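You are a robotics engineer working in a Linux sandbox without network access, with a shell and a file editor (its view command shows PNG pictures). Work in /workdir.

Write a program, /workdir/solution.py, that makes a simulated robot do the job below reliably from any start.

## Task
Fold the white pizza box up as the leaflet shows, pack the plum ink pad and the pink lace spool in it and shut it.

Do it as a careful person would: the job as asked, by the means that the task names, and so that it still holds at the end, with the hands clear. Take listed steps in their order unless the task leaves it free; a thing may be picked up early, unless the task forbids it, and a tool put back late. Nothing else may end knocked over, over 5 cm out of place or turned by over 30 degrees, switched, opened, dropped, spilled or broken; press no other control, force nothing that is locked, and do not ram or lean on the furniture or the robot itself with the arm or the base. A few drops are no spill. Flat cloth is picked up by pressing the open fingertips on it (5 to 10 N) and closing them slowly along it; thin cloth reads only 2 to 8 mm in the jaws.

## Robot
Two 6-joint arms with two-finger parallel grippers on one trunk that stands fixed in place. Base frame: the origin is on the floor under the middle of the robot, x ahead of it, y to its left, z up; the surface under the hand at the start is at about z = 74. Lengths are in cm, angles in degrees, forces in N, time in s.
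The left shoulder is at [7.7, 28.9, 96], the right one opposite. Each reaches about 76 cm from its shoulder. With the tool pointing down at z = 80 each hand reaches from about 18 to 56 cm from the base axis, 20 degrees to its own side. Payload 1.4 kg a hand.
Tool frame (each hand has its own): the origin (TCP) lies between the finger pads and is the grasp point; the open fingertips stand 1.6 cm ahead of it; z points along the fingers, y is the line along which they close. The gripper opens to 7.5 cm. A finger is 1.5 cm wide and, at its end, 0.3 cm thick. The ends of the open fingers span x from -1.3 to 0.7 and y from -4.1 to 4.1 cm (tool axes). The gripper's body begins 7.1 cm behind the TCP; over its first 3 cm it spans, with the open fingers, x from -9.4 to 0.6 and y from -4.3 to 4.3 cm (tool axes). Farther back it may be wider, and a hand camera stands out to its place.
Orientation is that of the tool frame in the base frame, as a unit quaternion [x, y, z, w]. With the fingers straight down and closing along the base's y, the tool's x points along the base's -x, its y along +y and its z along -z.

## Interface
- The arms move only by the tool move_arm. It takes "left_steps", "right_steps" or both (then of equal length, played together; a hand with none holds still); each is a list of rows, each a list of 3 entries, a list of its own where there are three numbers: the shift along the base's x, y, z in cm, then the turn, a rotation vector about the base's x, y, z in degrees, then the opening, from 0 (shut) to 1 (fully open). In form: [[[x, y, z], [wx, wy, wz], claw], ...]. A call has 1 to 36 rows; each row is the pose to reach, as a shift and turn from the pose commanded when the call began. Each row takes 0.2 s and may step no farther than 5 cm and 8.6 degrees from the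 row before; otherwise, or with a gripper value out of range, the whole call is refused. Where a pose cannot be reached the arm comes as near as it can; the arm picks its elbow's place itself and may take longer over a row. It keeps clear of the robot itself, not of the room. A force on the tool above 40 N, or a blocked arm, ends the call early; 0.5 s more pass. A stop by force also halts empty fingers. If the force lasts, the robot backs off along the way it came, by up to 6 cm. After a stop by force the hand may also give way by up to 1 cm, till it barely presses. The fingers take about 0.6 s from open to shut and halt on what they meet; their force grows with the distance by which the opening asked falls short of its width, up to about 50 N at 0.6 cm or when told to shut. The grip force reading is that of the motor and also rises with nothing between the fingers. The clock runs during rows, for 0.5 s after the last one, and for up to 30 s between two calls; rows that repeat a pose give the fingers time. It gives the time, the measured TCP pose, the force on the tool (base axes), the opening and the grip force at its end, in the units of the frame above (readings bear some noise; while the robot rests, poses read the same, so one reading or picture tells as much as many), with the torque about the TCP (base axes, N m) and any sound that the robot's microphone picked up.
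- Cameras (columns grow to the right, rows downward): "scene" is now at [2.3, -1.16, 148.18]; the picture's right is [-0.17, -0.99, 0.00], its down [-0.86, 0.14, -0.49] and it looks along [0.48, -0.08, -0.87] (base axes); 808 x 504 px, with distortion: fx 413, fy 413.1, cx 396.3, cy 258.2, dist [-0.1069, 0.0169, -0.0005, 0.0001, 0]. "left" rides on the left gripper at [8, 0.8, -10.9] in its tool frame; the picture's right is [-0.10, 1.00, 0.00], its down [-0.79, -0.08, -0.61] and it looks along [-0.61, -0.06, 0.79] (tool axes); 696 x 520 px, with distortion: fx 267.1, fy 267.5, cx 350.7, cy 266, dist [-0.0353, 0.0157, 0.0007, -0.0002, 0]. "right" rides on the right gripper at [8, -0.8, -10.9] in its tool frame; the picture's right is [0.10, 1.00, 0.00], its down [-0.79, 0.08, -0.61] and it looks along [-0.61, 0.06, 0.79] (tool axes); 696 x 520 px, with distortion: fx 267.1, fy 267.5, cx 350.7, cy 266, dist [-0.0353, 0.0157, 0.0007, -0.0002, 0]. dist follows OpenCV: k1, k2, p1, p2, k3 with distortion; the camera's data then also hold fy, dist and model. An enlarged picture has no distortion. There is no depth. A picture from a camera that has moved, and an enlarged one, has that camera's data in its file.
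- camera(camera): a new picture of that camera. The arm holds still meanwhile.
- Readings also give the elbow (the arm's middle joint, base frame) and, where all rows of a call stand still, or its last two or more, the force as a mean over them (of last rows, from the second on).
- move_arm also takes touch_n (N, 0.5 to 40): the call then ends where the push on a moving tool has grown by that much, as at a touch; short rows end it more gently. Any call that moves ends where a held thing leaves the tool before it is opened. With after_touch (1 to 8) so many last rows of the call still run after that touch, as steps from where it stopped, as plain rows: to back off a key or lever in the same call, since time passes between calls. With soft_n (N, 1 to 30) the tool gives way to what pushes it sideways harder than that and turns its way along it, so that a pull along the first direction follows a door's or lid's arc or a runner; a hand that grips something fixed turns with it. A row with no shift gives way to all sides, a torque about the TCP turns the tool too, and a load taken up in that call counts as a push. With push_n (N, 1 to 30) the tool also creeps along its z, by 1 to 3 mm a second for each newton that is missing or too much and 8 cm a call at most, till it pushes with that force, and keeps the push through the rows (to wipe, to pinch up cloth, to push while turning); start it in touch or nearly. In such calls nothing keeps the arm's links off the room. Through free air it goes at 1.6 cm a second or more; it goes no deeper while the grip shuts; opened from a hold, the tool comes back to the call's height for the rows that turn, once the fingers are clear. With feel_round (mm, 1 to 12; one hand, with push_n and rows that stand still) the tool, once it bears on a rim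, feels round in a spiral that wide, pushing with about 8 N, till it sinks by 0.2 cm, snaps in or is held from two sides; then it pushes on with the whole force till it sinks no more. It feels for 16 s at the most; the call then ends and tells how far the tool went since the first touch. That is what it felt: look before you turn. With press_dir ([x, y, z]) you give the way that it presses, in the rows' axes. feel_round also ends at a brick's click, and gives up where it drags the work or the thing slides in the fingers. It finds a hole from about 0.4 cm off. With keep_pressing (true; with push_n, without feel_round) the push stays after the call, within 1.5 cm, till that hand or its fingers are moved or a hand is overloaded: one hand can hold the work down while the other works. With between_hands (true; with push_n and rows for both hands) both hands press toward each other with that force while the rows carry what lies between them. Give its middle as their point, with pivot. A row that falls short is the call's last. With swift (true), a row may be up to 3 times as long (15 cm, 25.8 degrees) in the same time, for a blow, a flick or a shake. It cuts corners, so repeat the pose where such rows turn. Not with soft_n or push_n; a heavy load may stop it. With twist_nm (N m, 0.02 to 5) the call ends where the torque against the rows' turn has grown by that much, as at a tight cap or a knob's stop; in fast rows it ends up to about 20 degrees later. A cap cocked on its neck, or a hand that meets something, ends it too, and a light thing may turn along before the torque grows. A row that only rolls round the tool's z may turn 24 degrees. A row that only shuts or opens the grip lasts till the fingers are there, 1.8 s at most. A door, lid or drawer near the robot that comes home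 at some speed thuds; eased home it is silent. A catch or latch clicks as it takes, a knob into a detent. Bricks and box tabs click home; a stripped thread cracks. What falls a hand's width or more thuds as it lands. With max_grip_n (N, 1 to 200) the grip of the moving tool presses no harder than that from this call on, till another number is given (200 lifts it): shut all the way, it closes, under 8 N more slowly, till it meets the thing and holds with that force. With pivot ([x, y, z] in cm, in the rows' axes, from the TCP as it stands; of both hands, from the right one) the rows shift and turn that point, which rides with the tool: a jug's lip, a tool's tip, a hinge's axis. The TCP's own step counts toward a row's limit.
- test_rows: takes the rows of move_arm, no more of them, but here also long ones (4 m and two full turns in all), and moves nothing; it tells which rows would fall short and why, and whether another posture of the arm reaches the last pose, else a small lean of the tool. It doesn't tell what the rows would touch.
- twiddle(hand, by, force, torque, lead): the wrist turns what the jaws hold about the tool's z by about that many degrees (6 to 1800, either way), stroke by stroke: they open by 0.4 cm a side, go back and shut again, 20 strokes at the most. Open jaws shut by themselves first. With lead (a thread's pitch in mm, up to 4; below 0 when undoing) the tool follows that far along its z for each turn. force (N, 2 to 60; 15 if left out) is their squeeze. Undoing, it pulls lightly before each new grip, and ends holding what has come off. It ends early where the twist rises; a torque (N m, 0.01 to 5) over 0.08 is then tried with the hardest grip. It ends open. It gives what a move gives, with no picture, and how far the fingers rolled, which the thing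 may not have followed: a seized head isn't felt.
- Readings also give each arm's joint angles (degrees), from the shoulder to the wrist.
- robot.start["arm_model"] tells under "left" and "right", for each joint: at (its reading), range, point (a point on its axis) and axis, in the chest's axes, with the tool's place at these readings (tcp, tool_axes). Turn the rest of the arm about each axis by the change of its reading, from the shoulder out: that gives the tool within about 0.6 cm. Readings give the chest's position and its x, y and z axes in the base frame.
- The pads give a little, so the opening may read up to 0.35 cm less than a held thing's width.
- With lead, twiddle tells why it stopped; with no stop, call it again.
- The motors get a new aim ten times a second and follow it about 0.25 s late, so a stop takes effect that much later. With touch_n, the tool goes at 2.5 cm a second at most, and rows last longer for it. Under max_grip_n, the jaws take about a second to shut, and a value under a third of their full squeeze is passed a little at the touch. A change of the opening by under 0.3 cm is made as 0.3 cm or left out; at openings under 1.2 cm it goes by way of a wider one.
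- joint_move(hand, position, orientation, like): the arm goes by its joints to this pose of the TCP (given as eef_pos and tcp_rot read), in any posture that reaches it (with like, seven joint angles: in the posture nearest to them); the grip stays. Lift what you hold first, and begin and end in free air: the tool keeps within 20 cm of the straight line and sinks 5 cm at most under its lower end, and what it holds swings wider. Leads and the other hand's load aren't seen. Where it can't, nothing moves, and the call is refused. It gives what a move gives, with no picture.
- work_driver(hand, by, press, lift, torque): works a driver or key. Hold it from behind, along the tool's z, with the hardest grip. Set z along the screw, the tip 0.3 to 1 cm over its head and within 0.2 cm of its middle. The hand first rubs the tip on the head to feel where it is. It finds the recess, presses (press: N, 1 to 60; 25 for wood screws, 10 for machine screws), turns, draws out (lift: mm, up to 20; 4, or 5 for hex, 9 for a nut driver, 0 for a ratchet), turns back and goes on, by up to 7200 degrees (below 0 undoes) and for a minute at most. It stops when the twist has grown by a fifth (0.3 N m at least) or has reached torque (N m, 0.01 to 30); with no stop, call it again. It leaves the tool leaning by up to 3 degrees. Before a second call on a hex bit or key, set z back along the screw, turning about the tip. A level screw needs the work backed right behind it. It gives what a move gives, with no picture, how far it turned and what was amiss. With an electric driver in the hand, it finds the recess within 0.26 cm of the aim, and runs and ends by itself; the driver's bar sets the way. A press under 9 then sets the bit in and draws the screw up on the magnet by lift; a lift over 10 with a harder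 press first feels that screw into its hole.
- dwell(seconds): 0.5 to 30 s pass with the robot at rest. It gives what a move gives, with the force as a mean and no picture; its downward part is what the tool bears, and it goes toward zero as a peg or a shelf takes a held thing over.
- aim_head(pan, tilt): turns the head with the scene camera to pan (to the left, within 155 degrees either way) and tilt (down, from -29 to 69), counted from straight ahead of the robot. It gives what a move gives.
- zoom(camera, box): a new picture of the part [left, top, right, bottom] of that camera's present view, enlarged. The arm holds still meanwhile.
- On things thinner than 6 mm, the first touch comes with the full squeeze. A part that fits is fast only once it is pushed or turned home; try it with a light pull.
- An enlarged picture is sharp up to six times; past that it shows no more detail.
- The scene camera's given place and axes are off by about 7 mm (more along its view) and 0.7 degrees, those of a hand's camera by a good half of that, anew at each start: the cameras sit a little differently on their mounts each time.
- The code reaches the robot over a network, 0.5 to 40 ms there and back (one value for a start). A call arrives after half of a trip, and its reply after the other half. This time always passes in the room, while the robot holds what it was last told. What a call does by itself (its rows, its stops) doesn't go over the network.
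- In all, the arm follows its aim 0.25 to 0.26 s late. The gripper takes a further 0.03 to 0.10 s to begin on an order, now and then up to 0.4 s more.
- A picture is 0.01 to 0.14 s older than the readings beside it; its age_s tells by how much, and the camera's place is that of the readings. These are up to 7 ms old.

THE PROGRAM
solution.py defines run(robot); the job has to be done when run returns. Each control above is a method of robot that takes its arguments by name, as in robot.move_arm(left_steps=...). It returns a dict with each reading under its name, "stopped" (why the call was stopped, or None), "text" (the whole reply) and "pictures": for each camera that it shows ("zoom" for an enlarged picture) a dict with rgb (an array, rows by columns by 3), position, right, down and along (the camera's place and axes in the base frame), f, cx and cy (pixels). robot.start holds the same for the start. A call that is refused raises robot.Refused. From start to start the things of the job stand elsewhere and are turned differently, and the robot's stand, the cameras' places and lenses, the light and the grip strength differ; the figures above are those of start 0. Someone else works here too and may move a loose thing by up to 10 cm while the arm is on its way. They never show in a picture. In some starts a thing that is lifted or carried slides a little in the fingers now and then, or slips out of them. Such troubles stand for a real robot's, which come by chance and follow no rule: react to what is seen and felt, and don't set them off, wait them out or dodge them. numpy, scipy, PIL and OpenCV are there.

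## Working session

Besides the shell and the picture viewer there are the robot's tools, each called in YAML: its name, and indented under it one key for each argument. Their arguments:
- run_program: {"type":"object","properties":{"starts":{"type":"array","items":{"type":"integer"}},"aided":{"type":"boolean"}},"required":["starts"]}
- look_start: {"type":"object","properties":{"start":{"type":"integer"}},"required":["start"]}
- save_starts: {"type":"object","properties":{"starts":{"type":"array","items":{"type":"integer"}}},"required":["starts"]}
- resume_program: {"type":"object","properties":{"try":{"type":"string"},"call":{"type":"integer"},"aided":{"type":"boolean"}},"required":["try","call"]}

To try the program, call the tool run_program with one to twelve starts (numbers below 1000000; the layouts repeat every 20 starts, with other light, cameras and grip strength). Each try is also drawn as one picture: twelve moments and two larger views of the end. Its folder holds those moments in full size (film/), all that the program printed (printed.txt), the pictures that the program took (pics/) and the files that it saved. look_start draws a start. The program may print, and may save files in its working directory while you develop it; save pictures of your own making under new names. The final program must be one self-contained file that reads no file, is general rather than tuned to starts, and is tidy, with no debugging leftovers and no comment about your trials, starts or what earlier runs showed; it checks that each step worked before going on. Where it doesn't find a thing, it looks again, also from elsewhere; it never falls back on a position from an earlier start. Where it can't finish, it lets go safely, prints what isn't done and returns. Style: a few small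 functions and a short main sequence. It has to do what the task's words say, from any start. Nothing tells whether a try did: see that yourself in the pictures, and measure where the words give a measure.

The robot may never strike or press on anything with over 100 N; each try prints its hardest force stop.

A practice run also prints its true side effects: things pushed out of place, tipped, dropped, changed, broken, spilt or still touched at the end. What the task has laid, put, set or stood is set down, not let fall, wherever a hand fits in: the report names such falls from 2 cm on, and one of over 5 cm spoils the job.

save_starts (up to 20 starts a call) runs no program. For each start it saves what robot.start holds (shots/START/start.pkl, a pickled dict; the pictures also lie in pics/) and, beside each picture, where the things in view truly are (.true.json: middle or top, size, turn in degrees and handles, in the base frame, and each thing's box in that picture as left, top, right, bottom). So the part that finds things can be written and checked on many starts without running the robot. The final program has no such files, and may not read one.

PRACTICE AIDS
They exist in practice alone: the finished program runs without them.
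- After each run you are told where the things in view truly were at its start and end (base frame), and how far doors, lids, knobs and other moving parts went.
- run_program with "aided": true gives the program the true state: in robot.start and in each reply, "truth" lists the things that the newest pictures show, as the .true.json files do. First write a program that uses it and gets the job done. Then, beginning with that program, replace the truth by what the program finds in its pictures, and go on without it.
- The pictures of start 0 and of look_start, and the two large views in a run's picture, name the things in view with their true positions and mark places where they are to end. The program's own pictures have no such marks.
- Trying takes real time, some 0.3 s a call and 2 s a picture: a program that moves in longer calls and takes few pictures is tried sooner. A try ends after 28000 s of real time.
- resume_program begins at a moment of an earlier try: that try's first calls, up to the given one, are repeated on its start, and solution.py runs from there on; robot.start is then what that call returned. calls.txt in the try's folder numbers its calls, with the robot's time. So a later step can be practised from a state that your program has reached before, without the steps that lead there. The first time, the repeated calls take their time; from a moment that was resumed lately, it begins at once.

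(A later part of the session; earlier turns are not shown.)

```bash
cd /workdir && cat src/a_geometry.py src/b_seeing.py
```

```text
"""Folds a flat pizza box blank, packs an ink pad and a lace spool in it and shuts it.

Lengths are in cm, angles in degrees, forces in N. The box frame has its origin under the middle
of the box's floor, u away from the robot, v toward the front wall (the robot's left) and w up.
"""
import copy
import math
import re
from collections import namedtuple
from contextlib import suppress
from functools import partial

import cv2
import numpy as np
from scipy.ndimage import map_coordinates
from scipy.optimize import least_squares, minimize
from scipy.spatial.transform import Rotation

TABLE = 74.0
CARD = 0.28
X, Y, UP = np.eye(3)


class Unfinished(Exception):
    """A step of the job cannot be done."""


# ---------------------------------------------------------------- geometry

def cs(angle):
    return math.cos(math.radians(angle)), math.sin(math.radians(angle))


def unit(vector):
    return np.asarray(vector, float) / np.linalg.norm(vector)


def turn(vector):
    """Rotation matrix of a rotation vector in degrees."""
    return cv2.Rodrigues(np.radians(np.asarray(vector, float)))[0]


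def turn_of(R):
    skew = np.array([R[2, 1] - R[1, 2], R[0, 2] - R[2, 0], R[1, 0] - R[0, 1]]) / 2
    sine = math.hypot(*skew)
    return skew * math.degrees(math.atan2(sine, (np.trace(R) - 1) / 2)) / max(sine, 1e-12)


def box_at(x, y, yaw):
    """The box frame of a box that lies at this place on the table."""
    return np.array([x, y, TABLE]), turn(yaw * UP)


def place_of(box):
    return np.array([box[0][0], box[0][1], math.degrees(math.atan2(box[1][1, 0], box[1][0, 0]))])


def cut_pattern():
    """The blank's panels: name -> (parent, point on the crease, crease axis, outline lying flat)."""
    def mirrored(half):
        return half + [(-u, v) for u, v in half[::-1]]

    panels = {
        "floor": (None, (0, 0), X, mirrored([(8.65, -7.9), (8.65, 7.9)])),
        "front": ("floor", (0, 7.9), X, mirrored([(8.75, 7.9), (8.75, 12.72)])),
        "top": ("front", (0, 12.72), X, mirrored([(8.38, 12.72), (8.35, 13.4)])),
        "inner": ("top", (0, 13.4), X, mirrored([(8.35, 13.4), (8.08, 17.95), (6.5, 17.95), (6.3, 18.25),
                                                 (3.2, 18.25), (3.0, 17.95)])),
        "back": ("floor", (0, -7.9), -X, mirrored([(8.65, -12.7), (8.65, -7.9)])),
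        "lid": ("back", (0, -12.7), -X, mirrored([(8.22, -27.47), (8.22, -12.7)])),
        "flap": ("lid", (0, -27.5), -X, mirrored([(6.55, -31.38), (7.7, -27.5)])),
    }
    wall = [(8.65, -7.58), (13.45, -7.58), (13.45, 7.58), (8.65, 7.58)]
    front_ear = [(8.95, 7.58), (13.25, 7.58), (13.25, 11.6), (12.3, 13.53), (8.95, 13.53)]
    back_ear = [(8.95, -13.03), (12.27, -13.03), (13.25, -11.1), (13.25, -7.58), (8.95, -7.58)]
    wing = [(8.22, -26.62), (12.15, -25.2), (12.15, -17.6), (11.0, -15.4), (9.8, -14.0), (8.9, -13.4), (8.22, -13.3)]
    for s, side in SIDE.items():
        for name, parent, point, axis, outline in (
                (side, "floor", (s * 8.65, 0), -s * Y, wall),
                (side + " front ear", side, (0, 7.58), X, front_ear),
                (side + " back ear", side, (0, -7.58), -X, back_ear),
                (side + " wing", "lid", (s * 8.2, 0), -s * Y, wing)):
            panels[name] = (parent, point, axis, [(s * u, v) for u, v in outline][::s])
    return panels


SIDE = {1: "far", -1: "near"}
PANELS = cut_pattern()


def folded(angles):
    """Rotation and shift that take each flat panel to its place in the box frame."""
    placed = {None: (np.eye(3), CARD / 2 * UP)}
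    for name, (parent, point, axis, _) in PANELS.items():
        R, p = turn(axis * angles.get(name, 0.0)), np.array([*point, 0.0])
        placed[name] = (placed[parent][0] @ R, placed[parent][0] @ (p - R @ p) + placed[parent][1])
    del placed[None]
    return placed


def corners(box, angles):
    points = [np.array(PANELS[name][3]) @ R[:, :2].T + t for name, (R, t) in folded(angles).items()]
    return np.vstack(points) @ box[1].T + box[0]


# ---------------------------------------------------------------- the arms

HANDS = ("left", "right")
SIGN = {"left": 1, "right": -1}
OTHER = {"left": "right", "right": "left"}
DOWN = np.diag([-1.0, 1.0, -1.0])
LIMITS = np.array([[-148, 173], [-88, 118], [22, 169], [-88, 88], [2, 178], [-118, 118]], float)
WRIST_TO_TCP = np.array([4.4, 0.0, 16.63])
TIP = np.array([0.62, 0.0, 1.52])                    # a fingertip's corner on the camera's side
HEEL = np.array([-1.0, 0.0, 1.52])                   # its other corner
PALM = np.array([-9.4, 0.0, -6.0])                   # the edge of the plate that the fingers stand on
SERVO = np.array([330, 345, 360, 14, 12, 10])        # N m / rad; this give shows in the readings
FLEX = np.array([1600, 2100, 1100, 105, 115, 100])   # N m / rad; this give does not
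OPEN = 7.5

# Spheres (frame, x, y, z, radius); the frames are the tool's, the wrist's and the forearm's.
ARM_SPHERES = np.array([
    [0, -8.9, 3.2, -8.8, 0.5], [0, -8.9, -3.2, -8.8, 0.5], [0, -1.1, 3.2, -7.5, 0.7], [0, -1.1, -3.2, -7.5, 0.7],
    [0, -4.5, 1.8, -14.1, 1.7], [0, -4.5, -1.8, -14.1, 1.7], [0, 8.0, 0.0, -11.6, 1.8], [1, 7.7, 1.6, -1.2, 1.9],
    [1, 0.0, 0.3, 1.1, 3.7], [1, 6.6, -0.1, -0.1, 3.3], [2, 1.2, 1.9, 0.7, 3.1], [2, 1.0, -0.2, -0.8, 4.7],
    [2, -5.3, 0.6, 0.1, 4.3], [2, -15.3, -2.7, -1.2, 3.6]])
HAND_SPHERES = np.array([
    [0, -0.6, 0.4, -0.4, 2.1], [0, 0.2, -1.3, -3.5, 1.2], [0, -7.3, -0.2, -5.6, 3.0], [0, -7.8, -2.7, -8.1, 2.3],
    [0, -0.7, 3.3, -7.0, 1.8], [0, 0.1, -3.0, -6.7, 1.3], [0, 8.7, 0.8, -12.0, 2.0], [0, -4.4, -0.2, -11.5, 3.3],
    [0, -5.1, 0.1, -14.9, 3.6], [1, 0.1, -0.3, 0.6, 4.0], [2, 0.0, 0.0, 0.0, 4.0]])
FINGER_SPHERES = np.array([
    [0, 0.0, 0.6, 1.1, 0.6], [0, -2.8, 1.0, -2.3, 0.8], [0, -0.2, 2.4, -4.6, 0.6], [0, -9.2, 2.1, -5.9, 0.6], [0, -5.5, 2.3, -4.3, 0.6]])
TRUNK_CORNER = np.array([15.8, 85.6])                # x and z of the trunk's front top edge

Links = namedtuple("Links", "p R frames points axes")


def links(hand, q):
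    """Forward kinematics."""
    s = SIGN[hand]
    foot, base = np.array([6, 30 * s, 96.0]), turn(-s * q[0] * UP)
    fore, pitch = base @ turn((q[1] + q[2] - 90) * Y), base @ turn((q[1] + q[2] + q[3] - 180) * Y)
    shoulder = foot + 2 * base[:, 0]
    elbow = shoulder + base @ turn(q[1] * Y) @ [0, 0, 26.4]
    knuckle = elbow + fore @ [24.5, 0, 6.0]
    wrist = knuckle - 7.4 * pitch[:, 2]
    yawed = pitch @ turn(s * (q[4] - 90) * X)
    R = yawed @ turn(s * q[5] * UP) @ DOWN
    p = wrist + R @ WRIST_TO_TCP
    return Links(p, R, ((p, R), (wrist, pitch), (knuckle, fore)), (foot, shoulder, elbow, knuckle, wrist, wrist),
                 (-s * UP, base[:, 1], base[:, 1], base[:, 1], s * pitch[:, 0], s * yawed[:, 2]))


def joints(hand, p, R):
    """Inverse kinematics; beyond its reach the arm is stretched out."""
    s = SIGN[hand]
    w = p - R @ WRIST_TO_TCP - [6, 30 * s, 96]
    heading = math.degrees(math.atan2(w[1], w[0]))
    M = turn(-heading * UP) @ R @ DOWN
    pitch = math.atan2(M[0, 2], M[2, 2])
    r, z = math.hypot(w[0], w[1]) - 2 + 7.4 * math.sin(pitch), w[2] + 7.4 * math.cos(pitch)
    upper, lower = 26.4, math.hypot(24.5, 6)
    d = min(max(math.hypot(r, z), 2.0), upper + lower - 1e-6)
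    shoulder = math.atan2(r, z) - math.acos((upper**2 + d**2 - lower**2) / (2 * upper * d))
    elbow = math.pi - math.acos((upper**2 + lower**2 - d**2) / (2 * upper * lower)) + math.atan2(6, 24.5)
    return np.degrees([-s * math.radians(heading), shoulder, elbow, pitch + math.pi - shoulder - elbow,
                       math.pi / 2 - s * math.asin(np.clip(M[1, 2], -1, 1)), s * math.atan2(M[1, 0], M[1, 1])])


def torques(hand, q, tip, force):
    """Joint torques that press the tool's point tip on something with this force."""
    arm = links(hand, q)
    return np.cross(arm.axes, arm.p + arm.R @ tip - np.array(arm.points)) @ force / 100


def spheres(table, frames):
    return np.array([frames[int(row[0])][0] + frames[int(row[0])][1] @ row[1:4] for row in table]), table[:, 4]


def gap_between(a, b):
    return (np.linalg.norm(a[0][:, None] - b[0], axis=2) - a[1][:, None] - b[1]).min()


def attitude(azimuth, lean=0.0, tilt=0.0):
    """Tool pointing down with its camera toward azimuth, leaning that way and tilted sideways."""
    return turn(azimuth * UP) @ turn(tilt * X) @ turn(lean * Y) @ np.diag([1.0, -1.0, -1.0])


def facing(azimuth, lean, tilt, toward):
    """Attitude with the gripper's body tilted toward a direction, and the finger on that side."""
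    finger = int(np.sign(attitude(azimuth)[:, 1] @ toward))
    return attitude(azimuth, lean, finger * tilt), finger


class ArmModel:
    """Where the tool and its camera truly are, for a pose as the motors read it.

    The parameters are the foot's shift (3) and lean (2), the joints' offsets (6) and sag (4)
    and the camera's shift (3) and turn (3) on its mount.
    """
    MEAN = np.r_[np.zeros(4), -1.2, np.zeros(6), 0.25, 0.55, 0.9, -0.5, np.zeros(6)]
    SPREAD = np.r_[2, 2, 2, 0.7, 0.9, 2, 2, 2, 4, 3, 3, 0.15, 0.2, 0.2, 0.3, 0.35, 0.35, 0.35, 0.4, 0.4, 0.4]

    def __init__(self, hand):
        self.hand, self.x = hand, self.MEAN.copy()

    def tool(self, q, x=None):
        x = self.x if x is None else x
        wrist = -cs(q[1] + q[2] + q[3] - 180)[1]
        elbow = 0.7 * cs(q[1] + q[2] - 104)[0] + 0.3 * wrist
        sag = x[11:15] * [cs(q[1])[1] + elbow, elbow, wrist, cs(q[4] - 90)[1]]
        arm = links(self.hand, q + x[5:11] + np.r_[0, sag, 0])
        foot, lean = np.array([6, 30 * SIGN[self.hand], 92.0]), turn([x[3], x[4], 0])
        return foot + x[:3] + lean @ (arm.p - foot), lean @ arm.R

    def order(self, way):
        """The pose to command so that the tool truly gets to this way point and presses as asked."""
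        p, R = way.p, way.R
        for _ in range(3):
            got_p, got_R = self.tool(joints(self.hand, p, R))
            p, R = p + way.p - got_p, way.R @ got_R.T @ R
        q = joints(self.hand, p, R)
        give = np.degrees(torques(self.hand, q, way.tip, way.force) * (1 / SERVO + 1 / FLEX)) if way.force.any() else 0
        return links(self.hand, q + give)[:2]

    def mounted(self, cam, read, tool, x):
        p, R = read[1].T @ (cam.p - read[0]) + x[15:18], turn(x[18:]) @ read[1].T @ cam.R
        return cam.at(tool[0] + tool[1] @ p, tool[1] @ R)

    def camera(self, cam, read):
        return self.mounted(cam, read, self.tool(joints(self.hand, *read)), self.x)

    def learn(self, fingertips, views):
        """Fits the model to sights of the hand's own fingertips and of the flat blank."""
        def residuals(z):
            x = self.MEAN + z * self.SPREAD
            out = [z]
            for cam, read, points, pixels in fingertips:
                out.append((self.mounted(cam, read, (np.zeros(3), np.eye(3)), x).pixels(points) - pixels).ravel() / 0.5)
            for cam, read, q, seen, centre, weight in views:
                now = self.mounted(cam, read, self.tool(q, x), x)
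                R = now.R @ seen.R.T
                out.append(weight @ np.r_[now.p - centre - R @ (seen.p - centre), turn_of(R)])
            return np.concatenate(out)

        result = least_squares(residuals, (self.x - self.MEAN) / self.SPREAD, loss="soft_l1", f_scale=2.5, max_nfev=8)
        self.x = self.MEAN + result.x * self.SPREAD
        return result.fun[len(self.x):]


# ---------------------------------------------------------------- seeing

class Camera:
    """A picture, with the place and the lens that it was taken through."""

    def __init__(self, picture):
        self.image = cv2.GaussianBlur(picture["rgb"].astype(np.float32), (0, 0), 0.8) + 1
        self.p = np.array(picture["position"], float)
        left, _, right = np.linalg.svd(np.column_stack([picture[axis] for axis in ("right", "down", "along")]))
        self.R = left @ right
        self.f = np.array([picture["f"], picture.get("fy", picture["f"])], float)
        self.c = np.array([picture["cx"], picture["cy"]], float)
        self.dist = np.array(picture.get("dist", np.zeros(5)), float)

    def at(self, p, R):
        other = copy.copy(self)
        other.p, other.R = p, R
        return other

    def nudged(self, x, centre):
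        R = turn(x[3:])
        return self.at(centre + R @ (self.p - centre) + x[:3], R @ self.R)

    def pixels(self, points):
        d = (np.asarray(points) - self.p) @ self.R
        xy = d[..., :2] / np.maximum(d[..., 2:], 0.1)
        r2 = np.minimum((xy**2).sum(-1, keepdims=True), 4.0)
        k1, k2, p1, p2 = self.dist[:4]
        skew = 2 * xy[..., :1] * xy[..., 1:] * [p1, p2] + (r2 + 2 * xy**2) * [p2, p1]
        return self.c + self.f * (xy * (1 + k1 * r2 + k2 * r2**2) + skew)

    def on_level(self, pixels, z):
        K = np.array([[self.f[0], 0, self.c[0]], [0, self.f[1], self.c[1]], [0, 0, 1]])
        xy = cv2.undistortPoints(np.array(pixels, float).reshape(-1, 1, 2), K, self.dist).reshape(-1, 2)
        rays = np.column_stack([xy, np.ones(len(xy))]) @ self.R.T
        return self.p + rays * ((z - self.p[2]) / rays[:, 2:])

    def whiteness(self):
        return 2 * self.image[..., 2] / (self.image[..., 0] + self.image[..., 1])

    def dark(self, share):
        brightness = self.image.max(2)
        return (brightness < share * np.percentile(brightness[::4, ::4], 90)).astype(np.uint8)

    def from_above(self, image):
        """The image laid on the table, in the cells of GRID."""
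        return cv2.remap(image, self.pixels(GRID).astype(np.float32), None, cv2.INTER_LINEAR)


CELL = 0.5
GRID = np.dstack([*np.meshgrid(np.arange(10, 90, CELL), np.arange(-65, 65, CELL), indexing="ij"), np.full((160, 260), TABLE)])


def sample(image, pixels):
    return map_coordinates(image, [pixels[..., 1], pixels[..., 0]], order=1, cval=np.nan)


def fill(canvas, polygons, value):
    for polygon in np.clip(polygons, -2000, 4000):
        cv2.fillPoly(canvas, [np.round(16 * polygon).astype(np.int32)], value, shift=4)
    return canvas


def climb(score, x, directions, steps):
    """Pattern search for the greatest score."""
    best = score(x)
    for step in steps:
        for _ in range(10):
            before = best
            for direction in directions:
                for trial in (x + step * direction, x - step * direction):
                    value = score(trial)
                    if value > best:
                        x, best = trial, value
                        break
            if best == before:
                break
    return x, best


def cut_edges(length, clear):
    """The blank's cut edges in short pieces: panel number, both ends and outward normal of each."""
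    outlines = [np.array(panel[3], np.float32) for panel in PANELS.values()]
    pieces = []
    for number, outline in enumerate(outlines):
        for a, b in zip(outline, np.roll(outline, -1, 0)):
            normal = unit([(b - a)[1], (a - b)[0]])
            stops = np.linspace(a, b, int(np.linalg.norm(b - a) / length) + 1)
            for start, end in zip(stops, stops[1:]):
                beyond = [tuple(map(float, (start + end) / 2 + d * normal)) for d in clear]
                if all(cv2.pointPolygonTest(other, point, False) < 0 for other in outlines for point in beyond):
                    pieces.append((number, [[*start, 0], [*end, 0]], [*normal, 0]))
    return [np.array(column) for column in zip(*pieces)]


CUT_PANEL, CUT_ENDS, CUT_NORMAL = cut_edges(0.9, (0.1, 0.35))
_, RIM_ENDS, RIM_NORMAL = cut_edges(0.5, (0.15, 0.5, 0.9))
FACES = np.array([[(u, v, 0) for u, v in (panel[3] + panel[3][-1:] * 12)[:12]] for panel in PANELS.values()])
SLOTS = np.array([[(s * u, v, CARD) for u, v in ((3, 7), (6.5, 7), (6.5, 7.5), (3, 7.5))] for s in SIDE])


def rim_of(box, angles):
    """Points along the card's cut edges."""
    R, t = (np.array(column)[CUT_PANEL] for column in zip(*folded(angles).values()))
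    return ((CUT_ENDS[:, :1] @ R.transpose(0, 2, 1))[:, 0] + t) @ box[1].T + box[0]


def drawn(cam, box, angles, canvas):
    """Marks on the canvas where the camera would see level faces of the card (1), steep ones (2) and cut edges (4)."""
    cam = cam.at(box[1].T @ (cam.p - box[0]), box[1].T @ cam.R)
    R, t = (np.array(column) for column in zip(*folded(angles).values()))
    half = CARD / 2 * R[:, None, :, 2]
    faces = FACES @ R.transpose(0, 2, 1) + t[:, None]
    steep = R[:, 2, 2] * np.sign(((cam.p - t) * R[:, :, 2]).sum(1)) < 0.4
    for mark, panels in ((2, steep), (1, ~steep)):
        fill(canvas, cam.pixels(np.vstack([(faces + half)[panels], (faces - half)[panels]])), mark)
    ends = CUT_ENDS @ R[CUT_PANEL].transpose(0, 2, 1) + t[CUT_PANEL, None]
    middle, eye = (ends.mean(1) - t[:, None]) @ R, (cam.p - t[:, None]) @ R
    share = middle[..., 2:] / (middle[..., 2:] - eye[..., 2:] + 1e-9)
    hit = (middle + share * (eye - middle))[..., :2]
    covered = (hit > FACES.min(1)[:, None, :2]) & (hit < FACES.max(1)[:, None, :2]) & (share > 0.003) & (share < 1)
    facing_eye = ((eye[CUT_PANEL, 0] - CUT_ENDS[:, 0]) * CUT_NORMAL).sum(1) > 0
    strips = np.hstack([ends + half[CUT_PANEL], (ends - half[CUT_PANEL])[:, ::-1]])
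    shown = cam.pixels(np.vstack([strips[facing_eye & ~covered.all(2).any(0)], SLOTS]))
    return cv2.fillPoly(canvas, list(np.round(16 * np.clip(shown, -2000, 4000)).astype(np.int32)), 4, shift=4)


def hidden_by_robot(cam, arms):
    mask = cv2.dilate(cv2.morphologyEx(cam.dark(0.4), cv2.MORPH_OPEN, np.ones((7, 7))), np.ones((7, 7)))
    for arm in arms:
        for point in np.vstack([np.linspace(a, b, 12) for a, b in zip(arm.points[1:4], arm.points[2:5])]):
            depth = (point - cam.p) @ cam.R[:, 2]
            if depth > 10:
                cv2.circle(mask, tuple(map(int, cam.pixels(point))), int(7.5 * cam.f[0] / depth), 1, -1)
    return mask > 0


def card_evidence(cam, hidden):
    """1 where the picture shows white card, -1 where it shows wood or a cut edge, 0 where unknown."""
    whiteness = cam.whiteness()
    near_grey = whiteness[~hidden & (whiteness > 0.7) & (whiteness < 1.15)][::7]
    level = np.percentile(near_grey, (20, 97)).mean()
    for _ in range(4):
        wood, card = np.median(near_grey[near_grey < level]), np.percentile(near_grey[near_grey >= level], 60)
        level = wood + 0.45 * (card - wood)
    return np.where(hidden, 0, np.clip((whiteness - level) / (0.25 * (card - wood)), -1, 1)).astype(np.float32)


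def edge_evidence(cam):
    """Near 1 on thin brown lines, such as the card's cut edges."""
    lines = cv2.morphologyEx(cam.image[..., 0] / (cam.image[..., 2] + 8), cv2.MORPH_TOPHAT, np.ones((9, 9)))
    return cv2.GaussianBlur(np.clip((lines - 0.05) / 0.2, 0, 1), (0, 0), 1.2)


def flat_template(yaw, size=150):
    faces = (FACES @ turn(yaw * UP).T)[..., 1::-1]
    return fill(np.zeros((size, size), np.uint8), faces / CELL + size // 2, 1)


def find_blank(evidence):
    """The place of the flat blank in a view from above, and how well its shape fits there (up to 1)."""
    padded, found = cv2.copyMakeBorder(evidence, 75, 75, 75, 75, cv2.BORDER_CONSTANT, value=0), []
    for yaw in range(-60, 61, 3):
        inside = flat_template(yaw)
        around = cv2.dilate(inside, np.ones((9, 9))) - inside
        template = (inside / inside.sum() - around / around.sum()).astype(np.float32) / 2
        _, best, _, (column, row) = cv2.minMaxLoc(cv2.matchTemplate(padded, template, cv2.TM_CCORR)[:-1, :-1])
        found.append((best, *GRID[row, column, :2], yaw))
    return np.array(max(found)[1:]), max(found)[0]


def search_box(cam, faces, backdrop, place, angles):
    """Where round this place the box's drawing covers the most card."""
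    def cover(x):
        return faces[drawn(cam, box_at(*x), angles, backdrop.copy()) == 1].sum()

    shifts = np.arange(-12, 13, 3)
    return max((place + (x, y, yaw) for x in shifts for y in shifts for yaw in range(-30, 31, 15)), key=cover)


def fit_box(cam, faces, backdrop, place, angles, free):
    """Shifts the box and bends its free creases till its drawing agrees best with the picture."""
    def drawing(x, canvas):
        return drawn(cam, box_at(*x[:3]), {**angles, **dict(zip(free, x[3:]))}, canvas)

    def score(x, edge_weight):
        marks = drawing(x, backdrop.copy())
        agreement = [cv2.mean(image, marks & mark)[0] * cv2.countNonZero(marks & mark) for mark, image in gains.items()]
        return np.dot(agreement, (1, 1, edge_weight)) - 3 * np.minimum(abs(x - guess)[3:], 40).sum()

    def refined(x, edge_weights):
        for edge_weight in edge_weights:
            merit = partial(score, edge_weight=edge_weight)
            for bend in bends:
                trials = x + np.outer(np.arange(-150, 151, 3), bend)
                x = max([x, *(trial for trial in trials if (lowest < trial[3:]).all() and trial[3:].max() < 125)], key=merit)
            x, best = climb(merit, x, shifts + [10 * bend for bend in bends], (0.3, 0.12, 0.05))
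        return x, best

    guess = np.r_[place, [angles[name] for name in free]]
    gains = {1: faces, 2: np.maximum(faces, -0.15), 4: edge_evidence(cam) * (faces != 0)}   # steep faces take on the table's colour
    axes, lowest = np.eye(len(guess)), np.array([-75 if "ear" in name else -8 for name in free])
    shifts = [axes[0], axes[1], 4 * axes[2], 4 * axes[2] - 0.45 * axes[0]]
    bends = list(axes[3:]) + [axes[3 + i] - axes[3 + j] for i, a in enumerate(free) for j, b in enumerate(free) if PANELS[b][0] == a]
    shifted, _ = climb(partial(score, edge_weight=0), guess, shifts, (2, 0.7, 0.25))
    x, _ = max(refined(shifted, (0, 4, 9)), refined(guess, (4, 9)), key=lambda result: result[1])
    covered = faces[drawing(x, np.zeros_like(backdrop)) == 1]
    return x[:3], dict(zip(free, x[3:])), covered.sum() / (abs(covered).sum() + 1)


def fit_flat(cam, centre, box, reaches, cm, deg):
    """Moves the camera about centre till the flat blank's rim lies on the picture's edges.

    Returns the camera, how firmly the picture holds it, and the number of rim points that fit.
    """
    points, normals = (RIM_ENDS.mean(1) + CARD * UP) @ box[1].T + box[0], RIM_NORMAL @ box[1].T
    dark = cv2.dilate(cam.dark(0.3), np.ones((5, 5))).astype(np.float32)
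    x, prior = np.zeros(6), np.repeat([1 / cm, 1 / deg], 3) ** 2
    for reach in reaches:
        now = cam.nudged(x, centre)
        at = now.pixels(points)
        out = (now.pixels(points + 0.05 * np.cross(UP, normals)) - at)[:, ::-1] * [1, -1]
        out *= np.sign(((now.pixels(points + 0.05 * normals) - at) * out).sum(1))[:, None]
        out /= np.linalg.norm(out, axis=1, keepdims=True) + 1e-9
        line = at[:, None] + out[:, None] * np.arange(-reach, reach + 0.1, 0.25)[:, None]
        image, gap = (250 * cam.whiteness(), 2) if reach > 4 else (cam.image[..., 2], 1)
        step = np.nan_to_num(sample(image, line - gap * out[:, None]) - sample(image, line + gap * out[:, None]))
        step[sample(dark, line) > 0] = 0
        ok = (step.max(1) > 10) & ((points - now.p) @ now.R[:, 2] > 0.45 * np.linalg.norm(points - now.p, axis=1))
        found = line[np.arange(len(points)), step.argmax(1)][ok]

        def miss(y):
            return ((cam.nudged(y, centre).pixels(points[ok]) - found) * out[ok]).sum(1)

        scale = max(0.5, reach / 4)
        for _ in range(4):
            r = miss(x)
            J = np.column_stack([(miss(x + 1e-3 * axis) - r) / 1e-3 for axis in np.eye(6)])
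            weight = 1 / (1 + (r / scale) ** 2) / (4 * scale) ** 2
            firmness = J.T @ (J * weight[:, None])
            x = x - np.linalg.solve(firmness + np.diag(prior), J.T @ (weight * r) + prior * x)
    return cam.nudged(x, centre), firmness, int((abs(miss(x)) < 1).sum())


def finger_corners(cam, read, width):
    """The two fingertips' corners in the tool frame and in the hand camera's picture."""
    points, pixels = TIP + np.outer([-1, 1], (width / 2 + 0.12) * Y), []
    for x, y in (cam.pixels(read[0] + points @ read[1].T) - 20).astype(int):
        grey = cv2.resize(cam.image[y:y + 48, x:x + 40].mean(2), None, fx=6, fy=6, interpolation=cv2.INTER_CUBIC)
        _, labels = cv2.connectedComponents((grey < (np.percentile(grey, 3) + np.median(grey[:40])) / 2).astype(np.uint8))
        rows, columns = np.nonzero(labels == np.bincount(labels[-1], minlength=2)[1:].argmax() + 1)
        if not len(rows):
            return None
        pixels.append([x + (columns[rows < rows.min() + 15].mean() + 0.5) / 6 - 0.5, y + rows.min() / 6 - 0.5])
    return points, np.array(pixels)


Item = namedtuple("Item", "name hand rim height width keep_off colour")
PAD = Item("plum ink pad", "left", np.array([(u * 2.4, v * 3.4, 0) for u in (-1, 1) for v in (-1, 1)]), 1.7, 5.0, 30.5,
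           lambda r, g, b: (b > 1.2 * g) & (r > 1.15 * g) & (b > 0.85 * r))
SPOOL = Item("pink lace spool", "right", np.array([(*cs(a), 0) for a in range(0, 360, 20)]) * 2.7, 1.8, 5.4, 28.0,
             lambda r, g, b: (r > 1.3 * g) & (b > 0.9 * g) & (b < 1.22 * g) & (r > 1.12 * b))


def patches(cam, colour):
    """Convex outlines of what may have this colour, be the light warm or cold."""
    for cast in (0.94, 1.0, 1.06):
        mask = (colour(*(cam.image * [cast, 1, 1 / cast]).transpose(2, 0, 1)) & (cam.image.max(2) > 30)).astype(np.uint8)
        mask = cv2.morphologyEx(cv2.morphologyEx(mask, cv2.MORPH_OPEN, np.ones((2, 2))), cv2.MORPH_CLOSE, np.ones((5, 5)))
        hulls = (cv2.convexHull(contour) for contour in cv2.findContours(mask, cv2.RETR_EXTERNAL, cv2.CHAIN_APPROX_SIMPLE)[0])
        yield from (hull.astype(np.float32) for hull in hulls if cv2.contourArea(hull) > 150)


def find_item(cam, item, near=None):
    """The place (x, y, yaw) of an item that lies flat, from the patch of its colour; None if unseen."""
    def outline(x):
        rim = item.rim @ turn(x[2] * UP).T + [x[0], x[1], TABLE]
        return cv2.convexHull(cam.pixels(np.vstack([rim, rim + item.height * UP])).astype(np.float32))

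    def overlap(x):
        mine = outline(x)
        both = cv2.intersectConvexConvex(mine, patch)[0]
        return both / (cv2.contourArea(mine) + cv2.contourArea(patch) - both + 1e-6)

    found = [(0.0, None)]
    for patch in patches(cam, item.colour):
        x, y, _ = cam.on_level(patch.mean(0), TABLE + item.height / 2)[0]
        start = max((np.array([x, y, yaw]) for yaw in range(-90, 90, 15)), key=overlap)
        if overlap(start) > 0.4 and (near is None or math.dist((x, y), near[:2]) < 14):
            found.append(climb(overlap, start, np.diag([1, 1, 15]), (0.5, 0.2, 0.08, 0.03))[::-1])
    fit, place = max(found, key=lambda pair: pair[0])
    return place if fit > 0.79 else None
```

```bash
cd /workdir && cat src/c_cell.py src/d_survey.py
```

```text
# ---------------------------------------------------------------- the robot and what it knows

Way = namedtuple("Way", "p R opening tip force")
WORLD = box_at(0, 0, 0)
ROOMY_PLACES = np.array([[40.0, 6.0, 0.0], [40.0, 14.0, -16.0]])


class Stopped(Exception):
    """A move did not end as planned; the step has to be begun anew."""


def way_in(frame, point, R, opening=0.0, finger=0, force=(0, 0, 0), part=TIP):
    """A way point: a finger's tip (0: the middle between both) at this point, pressing with this force."""
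    tip, R = part + finger * opening / 2 * Y, frame[1] @ R
    return Way(frame[0] + frame[1] @ point - R @ tip, R, opening, tip, frame[1] @ force)


def in_step(ways):
    """Pairs up the hands' way points; a hand that has run out of them stays at its last."""
    count = max(map(len, ways.values()))
    return [{hand: own[min(i, len(own) - 1)] for hand, own in ways.items()} for i in range(count)]


def parked(hand):
    return way_in(WORLD, (30, 42 * SIGN[hand], 22), attitude(140 * SIGN[hand]), OPEN)


class Cell:
    def __init__(self, robot):
        self.robot, self.reply = robot, robot.start
        self.model = {hand: ArmModel(hand) for hand in HANDS}
        self.aim = {hand: self.read(hand) for hand in HANDS}
        self.opening, self.unsure = dict.fromkeys(HANDS, OPEN), set(HANDS)
        self.box, self.angles = box_at(*ROOMY_PLACES[0]), dict.fromkeys(PANELS, 0.0)
        self.eye, self.obstacles, self.distances, self.table_edge = None, np.zeros(GRID.shape[:2], np.uint8), None, 0.0
        self.bare, self.items, self.holder, self.pinching, self.clicks = None, {}, "left", False, 0

    def call(self, control, **arguments):
        try:
            self.reply = {**self.reply, **getattr(self.robot, control)(**arguments)}
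        except self.robot.Refused as why:
            raise Stopped(why) from why
        self.clicks += self.reply["text"].count("click")
        return self.reply

    def wait(self, seconds):
        self.call("dwell", seconds=seconds)

    def read(self, hand):
        return np.array(self.reply[hand + "_eef_pos"], float), Rotation.from_quat(self.reply[hand + "_tcp_rot"]).as_matrix()

    def width(self, hand):
        return self.reply[hand + "_width"]

    def feel(self, hand, tip):
        """Where this point of the tool truly is and the force that it exerts, from the joints' give."""
        q = joints(hand, *self.read(hand))
        give = joints(hand, *self.aim[hand]) - q
        p, R = self.model[hand].tool(q - give * SERVO / FLEX)
        weight = np.array([1, 1, 1, 7, 7, 7])
        return p + R @ tip, np.linalg.lstsq(torques(hand, q, tip, np.eye(3)) * weight[:, None], weight * SERVO * np.radians(give), rcond=None)[0]

    def expect(self, hand, way, within):
        """Ends the step if something has kept the fingertip from this way point."""
        if math.dist(self.feel(hand, way.tip)[0], way.p + way.R @ way.tip) > within:
            raise Stopped("the hand is not where it should be")

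    def way(self, *arguments, **options):
        return way_in(self.box, *arguments, **options)

    def swing(self, hand, way):
        """Way points that take the hand to this one by an even turn of its joints."""
        model = self.model[hand]
        start, end = joints(hand, *self.aim[hand]), joints(hand, *model.order(way))
        stops = np.linspace(start, end, int(abs(end - start).max() / 7) + 2)[1:-1]
        return [Way(*model.tool(q), way.opening, TIP, np.zeros(3)) for q in stops] + [way]

    def move(self, ways, cm=3.0, deg=7.5, **options):
        """Takes each hand through its way points, at most cm and deg a row."""
        goals = [{hand: (*self.model[hand].order(way), way.opening) for hand, way in stage.items()} for stage in in_step(ways)]
        for _ in range(12):
            rows = self.rows_through(goals, cm, deg)
            goals = self.play(rows[:36], options) + rows[36:]
            if not goals:
                return
        raise Stopped("the move does not come to an end")

    def rows_through(self, goals, cm, deg):
        rows, last = [], dict(self.aim)
        for goal in goals:
            legs = {hand: (p - last[hand][0], turn_of(R @ last[hand][1].T)) for hand, (p, R, _) in goal.items()}
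            count = max(1, *(math.ceil(max(np.linalg.norm(shift) / cm, np.linalg.norm(spin) / deg) - 1e-3) for shift, spin in legs.values()))
            rows += [{hand: (last[hand][0] + shift * i / count, turn(spin * i / count) @ last[hand][1], goal[hand][2])
                      for hand, (shift, spin) in legs.items()} for i in range(1, count + 1)]
            last.update(goal)
        return rows

    def play(self, rows, options):
        """One call of move_arm. Returns the rows that are left if it ended because card slid out of the jaws."""
        steps = {hand + "_steps": [[(row[hand][0] - self.aim[hand][0]).tolist(), turn_of(row[hand][1] @ self.aim[hand][1].T).tolist(),
                                    min(row[hand][2] / OPEN, 1.0)] for row in rows] for hand in rows[0]}
        reply = self.call("move_arm", **steps, **options)
        for hand, (p, R, opening) in rows[-1].items():
            self.aim[hand], self.opening[hand] = (p, R), opening
        meant = {hand: (*self.aim[hand], self.opening[hand]) for hand in HANDS}
        short = [hand for hand in HANDS if hand + " hand out of reach" in reply["text"]]
        for hand in HANDS if reply["stopped"] else short:
            self.aim[hand] = self.read(hand)
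            self.unsure.add(hand)
        if reply["stopped"] and "left the tool" in reply["stopped"]:
            row = re.search(r"row (\d+)", reply["stopped"])
            return [{**meant, **rest} for rest in rows[min(int(row[1]) if row else 36, len(rows)) - 1:]]
        if reply["stopped"] or short:
            raise Stopped(reply["stopped"] or "out of reach")
        return []

    def raised(self, hand, way):
        """This way point with the whole arm swung up from the shoulder."""
        p, R = links(hand, joints(hand, way.p, way.R) - [0, 14, 0, 0, 0, 0])[:2]
        return way._replace(p=p, R=R)

    def go(self, hand, ways, **options):
        self.move({hand: ways}, **options)

    def park(self, *hands):
        """Takes the hands aside. After a stop only a move by the joints makes the commanded pose known again."""
        self.move({hand: self.swing(hand, parked(hand)) for hand in hands}, cm=4.5, deg=8.4)
        for hand in sorted(self.unsure & set(hands)):
            p, R = self.aim[hand]
            with suppress(Stopped):
                self.call("joint_move", hand=hand, position=p.tolist(), orientation=Rotation.from_matrix(R).as_quat().tolist())
                self.unsure.remove(hand)

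    def touch(self, hand, way):
        """Lowers the fingertip on to the surface at this way point and corrects the arm's height by it."""
        in_air = np.clip(self.feel(hand, way.tip)[1][2], -4, 0)
        for depth in np.arange(0, 1.7, 0.2):
            self.go(hand, [way._replace(p=way.p - depth * UP)] * 2, cm=0.4)
            tip, force = self.feel(hand, way.tip)
            if force[2] < in_air - 6:
                self.model[hand].x[2] -= tip[2] - (way.p + way.R @ way.tip)[2]
                return
        raise Stopped("nothing under the fingertip")

    def picture(self, around, half=120):
        """An enlarged picture of these points from the head."""
        pixels = self.eye.pixels(around)
        size = np.array(self.eye.image.shape[1::-1])
        half = min(max(half, *((np.ptp(pixels, axis=0) / 2 + 18) * [1, 1.6])), 300) * np.array([1, 1 / 1.6])
        middle = np.clip((pixels.min(0) + pixels.max(0)) / 2, half, size - half)
        reply = self.call("zoom", camera="scene", box=[int(edge) for edge in (*(middle - half), *(middle + half))])
        return Camera(reply["pictures"]["zoom"]).at(self.eye.p, self.eye.R)

    def evidence(self, cam):
        return card_evidence(cam, hidden_by_robot(cam, [links(hand, joints(hand, *self.read(hand))) for hand in HANDS]))

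    def look(self, *free, **expected):
        """Measures the box's place and the named creases anew; returns how far the box has moved."""
        before, place, angles = corners(self.box, {})[:4], place_of(self.box), {**self.angles, **expected}
        for tries in range(4):
            lost = tries == 1 and fit < 0.9
            cam = self.picture(corners(box_at(*place), angles), 220 if lost else 120)
            rows, columns = np.array([(20, 90), (20, 170), (80, 90), (80, 170)]).T
            lift = cv2.getPerspectiveTransform(np.float32([columns, rows]).T.copy(), np.float32(cam.pixels(GRID[rows, columns])))
            faces, backdrop = self.evidence(cam), cv2.warpPerspective(self.obstacles, lift, cam.image.shape[1::-1])
            if lost:
                place, angles = search_box(cam, faces, backdrop, place_of(self.box), {**self.angles, **expected}), {**self.angles, **expected}
            found, bent, fit = fit_box(cam, faces, backdrop, place, angles, [*free, *expected])
            settled, place, angles = math.dist(found[:2], place[:2]) < 2 and not lost, found, {**angles, **bent}
            if settled and fit > 0.8:
                self.box, self.angles = box_at(*place), angles
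                return np.linalg.norm(corners(self.box, {})[:4] - before, axis=1).max()
        raise Stopped("the box does not look as it should")

    def make_sure(self):
        """Ends the step if the box is no longer where the hands are heading."""
        if self.look() > 1.5:
            raise Stopped("the box has been moved")

    def clearance(self, points, berth=0.0):
        """How far each point is from the leaflet, which leans back, and from the items with this berth round them."""
        height = points[:, 2] - TABLE
        cells = (points[:, :2] - 0.45 * height[:, None] * [1, 0] - GRID[0, 0, :2]) / CELL
        gaps = [0.9 * map_coordinates(self.distances, cells.T, order=1, mode="nearest")]
        for item, place in self.items.values():
            beside = abs((points - [*place[:2], TABLE]) @ turn(place[2] * UP))[:, :2] - item.rim.max(0)[:2]
            gaps.append(np.maximum(beside.max(1) - berth, height - item.height - 3 * berth))
        return np.min(gaps, axis=0)


class Rehearsal(Cell):
    """Takes down the poses of a step without moving, to judge where the box should lie for it."""

    def __init__(self, cell, act, berth=0.0):
        self.__dict__.update(cell.__dict__, angles=dict(cell.angles), stages=[{}], latest={}, shapes=[], berth=berth)
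        self.look()
        act(self)

    def call(self, control, **arguments):
        return self.reply

    def swing(self, hand, way):
        return [way]

    def move(self, ways, **options):
        stages = in_step(ways)
        self.latest = stages[-1]
        for stage in stages:
            known = self.stages[-1]
            change = max(np.linalg.norm(way.p - known[hand].p) / 3 + np.linalg.norm(way.R - known[hand].R) / 0.5
                         + np.linalg.norm(way.force - known[hand].force) / 8 if hand in known else 9 for hand, way in stage.items())
            if change > (0.3 if stage is stages[-1] else 1):
                self.stages.append({**known, **stage})

    def park(self, *hands):
        self.stages.append({hand: way for hand, way in self.stages[-1].items() if hand not in hands})

    def touch(self, hand, way):
        self.go(hand, [way])

    def feel(self, hand, tip):
        way = self.latest[hand]
        return way.p + way.R @ tip, way.force

    def look(self, *free, **expected):
        self.angles.update(expected)
        self.shapes.append(rim_of(WORLD, self.angles) - WORLD[0])
        return 0.0

    def margins(self, place):
        """The room (about in cm) that the step has with the box at this place, by what limits it."""
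        box = box_at(*place)
        R = box[1] @ self.box[1].T
        shape = np.vstack(self.shapes) @ box[1].T + box[0]
        found = {"table": [place[0] - 5.5 - self.table_edge + 1], "things": [self.clearance(shape, self.berth).min()],
                 "joints": [], "trunk": [], "arms": [9]}
        solids = {}
        for stage in self.stages:
            for hand, way in stage.items():
                if id(way) not in solids:
                    there = way._replace(p=box[0] + R @ (way.p - self.box[0]), R=R @ way.R, force=R @ way.force)
                    solids[id(way)] = self.judge(hand, there, found)
            if len(stage) == 2:
                found["arms"] += [gap_between(*pair) - 0.7 for pair in zip(*(solids[id(way)] for way in stage.values()))]
        return {limit: min(values) for limit, values in found.items()}

    def judge(self, hand, way, found):
        q = joints(hand, *self.model[hand].order(way))
        told, true = links(hand, q).frames, links(hand, joints(hand, way.p, way.R)).frames
        fingers = np.vstack([(FINGER_SPHERES + [0, 0, way.opening / 2, 0, 0]) * [1, 1, side, 1, 1] for side in (1, -1)])
        found["table"].append(2 + (way.p[0] - self.table_edge - 1) * np.clip(-way.force[2] / 8, 0, 1))
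        found["joints"].append((np.minimum(q - LIMITS[:, 0], LIMITS[:, 1] - q) / [3, 3, 7, 3, 3, 3]).min() - math.dist(true[0][0], way.p))
        for frames in (told, true):
            centres, radii = spheres(HAND_SPHERES, frames)
            beyond = centres[:, ::2] - TRUNK_CORNER
            found["trunk"].append((np.hypot(*np.maximum(beyond, 0).T) + np.minimum(beyond.max(1), 0) - radii).min() - 0.5)
        centres, radii = spheres(np.vstack([HAND_SPHERES[2:], fingers]), true)
        found["things"].append((self.clearance(centres) - radii).min())
        return [spheres(np.vstack([ARM_SPHERES, fingers]), frames) for frames in (told, true)]

    def best_place(self):
        """Where the box lies now if there is room enough, else the nearest place with more of it."""
        here = place_of(self.box)

        def crowding(place):
            room = np.array(list(self.margins(place).values()))
            return np.log(np.exp(-2 * room).sum() + math.exp(-4)) / 2 + 0.02 * np.linalg.norm((place - here) * [1, 1, 0.3]) + (place[2] / 40) ** 4

        staying = crowding(here)
        if staying < -1.2:
            return here
        start = min(here, *ROOMY_PLACES, key=crowding)
        simplex = np.vstack([start, start + np.diag([4, -5, 10])])
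        best = minimize(crowding, start, method="Nelder-Mead", options=dict(initial_simplex=simplex, maxfev=70, xatol=0.4, fatol=0.03))
        return best.x if best.fun < staying - 0.25 else here


# ---------------------------------------------------------------- getting to know the room and the arms

# Poses of the left hand for looking at the blank: x and y from its middle, height, azimuth, lean, tilt.
VIEWS = ((-6, 8, 13, 170, -5, 0), (-6, 12, 10, 150, 0, 15), (-8, 8, 8, 120, 35, -10), (0, 12, 8, 82, 35, 10), (-2, 8, 11, 82, 0, -45),
         (-10, -8, 9, 82, 35, -20), (2, -10, 8, 82, 30, -10), (-2, -12, 10, 105, 35, 30), (0, 14, 11, 150, 20, 50), (2, 16, 11, 180, 5, 50),
         (0, 10, 8, 210, 35, 10), (0, 8, 8, 225, 20, -10), (-2, 0, 11, 225, -5, 45), (-8, -10, 8, 220, 5, 0))


def survey(cell):
    """Finds the blank and takes it as the measure of where the head's camera truly is."""
    cell.park(*HANDS)
    for pan, tilt in ((5, 63), (0, 68), (18, 56), (-18, 56)):
        cell.call("aim_head", pan=pan, tilt=tilt)
        cell.eye = Camera(cell.call("camera", camera="scene")["pictures"]["scene"])
        place, fit = find_blank(cell.eye.from_above(cell.evidence(cell.eye)))
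        if fit > 0.55:
            break
    else:
        return False
    cell.box = box_at(*place)
    map_table(cell)
    cell.look()
    cam, _, _ = fit_flat(cell.picture(corners(cell.box, {})), cell.box[0], cell.box, (8, 4, 2, 2), 0.8, 0.8)
    cell.eye = cell.eye.at(cam.p, cam.R)
    map_table(cell)
    return True


def map_table(cell):
    """Maps the tall white things that stand beyond the blank, and where the table is bare."""
    white = cell.eye.from_above(cell.evidence(cell.eye))
    red, green, _ = cell.eye.from_above(cell.eye.image).transpose(2, 0, 1) + 1
    outline = (FACES @ cell.box[1].T + cell.box[0] - GRID[0, 0])[..., 1::-1] / CELL
    blank = cv2.dilate(fill(np.zeros(white.shape, np.uint8), outline, 1), np.ones((5, 5))) > 0
    redness, x = red / green, GRID[..., 0]
    beyond = (x > cell.box[0][0] + 8) & ~blank & (white > 0) & (redness < np.median(redness[blank]) + 0.07)
    solid = cv2.morphologyEx(cv2.morphologyEx(beyond.astype(np.uint8), cv2.MORPH_CLOSE, np.ones((3, 3))), cv2.MORPH_OPEN, np.ones((17, 17)))
    _, labels = cv2.connectedComponents(solid)
    cell.obstacles = solid * np.isin(labels, labels[x > 75])    # what is tall hides the table far behind it
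    cell.distances = CELL * (cv2.distanceTransform(1 - cell.obstacles, cv2.DIST_L2, 5) - cv2.distanceTransform(cell.obstacles, cv2.DIST_L2, 5))
    wood = (white < 0) & (redness < np.median(redness[white < 0]) + 0.08)
    cell.bare = CELL * cv2.distanceTransform(cv2.medianBlur((wood | blank).astype(np.uint8), 3), cv2.DIST_L2, 5)
    on_table = np.median(cell.bare[:, abs(GRID[0, :, 1]) < 25], axis=1) > 2
    cell.table_edge = min(corners(cell.box, {})[:, 0].min(), x[on_table, 0].min(initial=99) - 2)


def sight_of_blank(cell, hand, cam, read, reaches):
    """What a picture from the hand tells of its camera's true place; None if the blank's rim is not found."""
    model, q = cell.model[hand], joints(hand, *read)
    centre = model.tool(q)[0]
    seen, firmness, hits = fit_flat(model.camera(cam, read), centre, cell.box, reaches, reaches[0] / 12, reaches[0] / 6)
    spread = np.linalg.inv(firmness + 1e-3 * np.eye(6)) + np.diag(np.repeat([0.08, 0.12], 3) ** 2)
    return (cam, read, q, seen, centre, np.linalg.cholesky(np.linalg.inv(spread)).T) if hits > 40 else None


def calibrate(cell, hand):
    """Learns how far the arm's readings are off by looking at the flat blank from several sides."""
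    model, s = cell.model[hand], SIGN[hand]
    middle = np.array([np.clip(cell.box[0][0], 37, 44), cell.box[0][1] / 2 - 3 + 3 * (s > 0), 0])
    pictures, fingertips, sights = [], [], []
    for x, y, w, azimuth, lean, tilt in VIEWS:
        way = way_in(WORLD, middle + (x, s * y, w), attitude(s * azimuth, lean, s * tilt), OPEN)
        with suppress(Stopped):
            cell.go(hand, cell.swing(hand, way) + [way] * 2, cm=4.5, deg=8.4)
        cam, read = Camera(cell.call("camera", camera=hand)["pictures"][hand]), cell.read(hand)
        pictures.append((cam, read))
        tips = finger_corners(cam, read, cell.width(hand))
        fingertips += [(cam, read, *tips)] if tips else []
        sights += filter(None, [sight_of_blank(cell, hand, cam, read, (50, 30, 16, 8, 4, 2)[min(2 * len(sights), 2):])])
        model.learn(fingertips, sights)
    cell.park(hand)
    sights = list(filter(None, (sight_of_blank(cell, hand, cam, read, (8, 4, 2)) for cam, read in pictures)))
    misfit = model.learn(fingertips, sights)
    return cell.look() < 0.3 and len(sights) > len(VIEWS) // 2 and np.median(abs(misfit)) < 1.5
```

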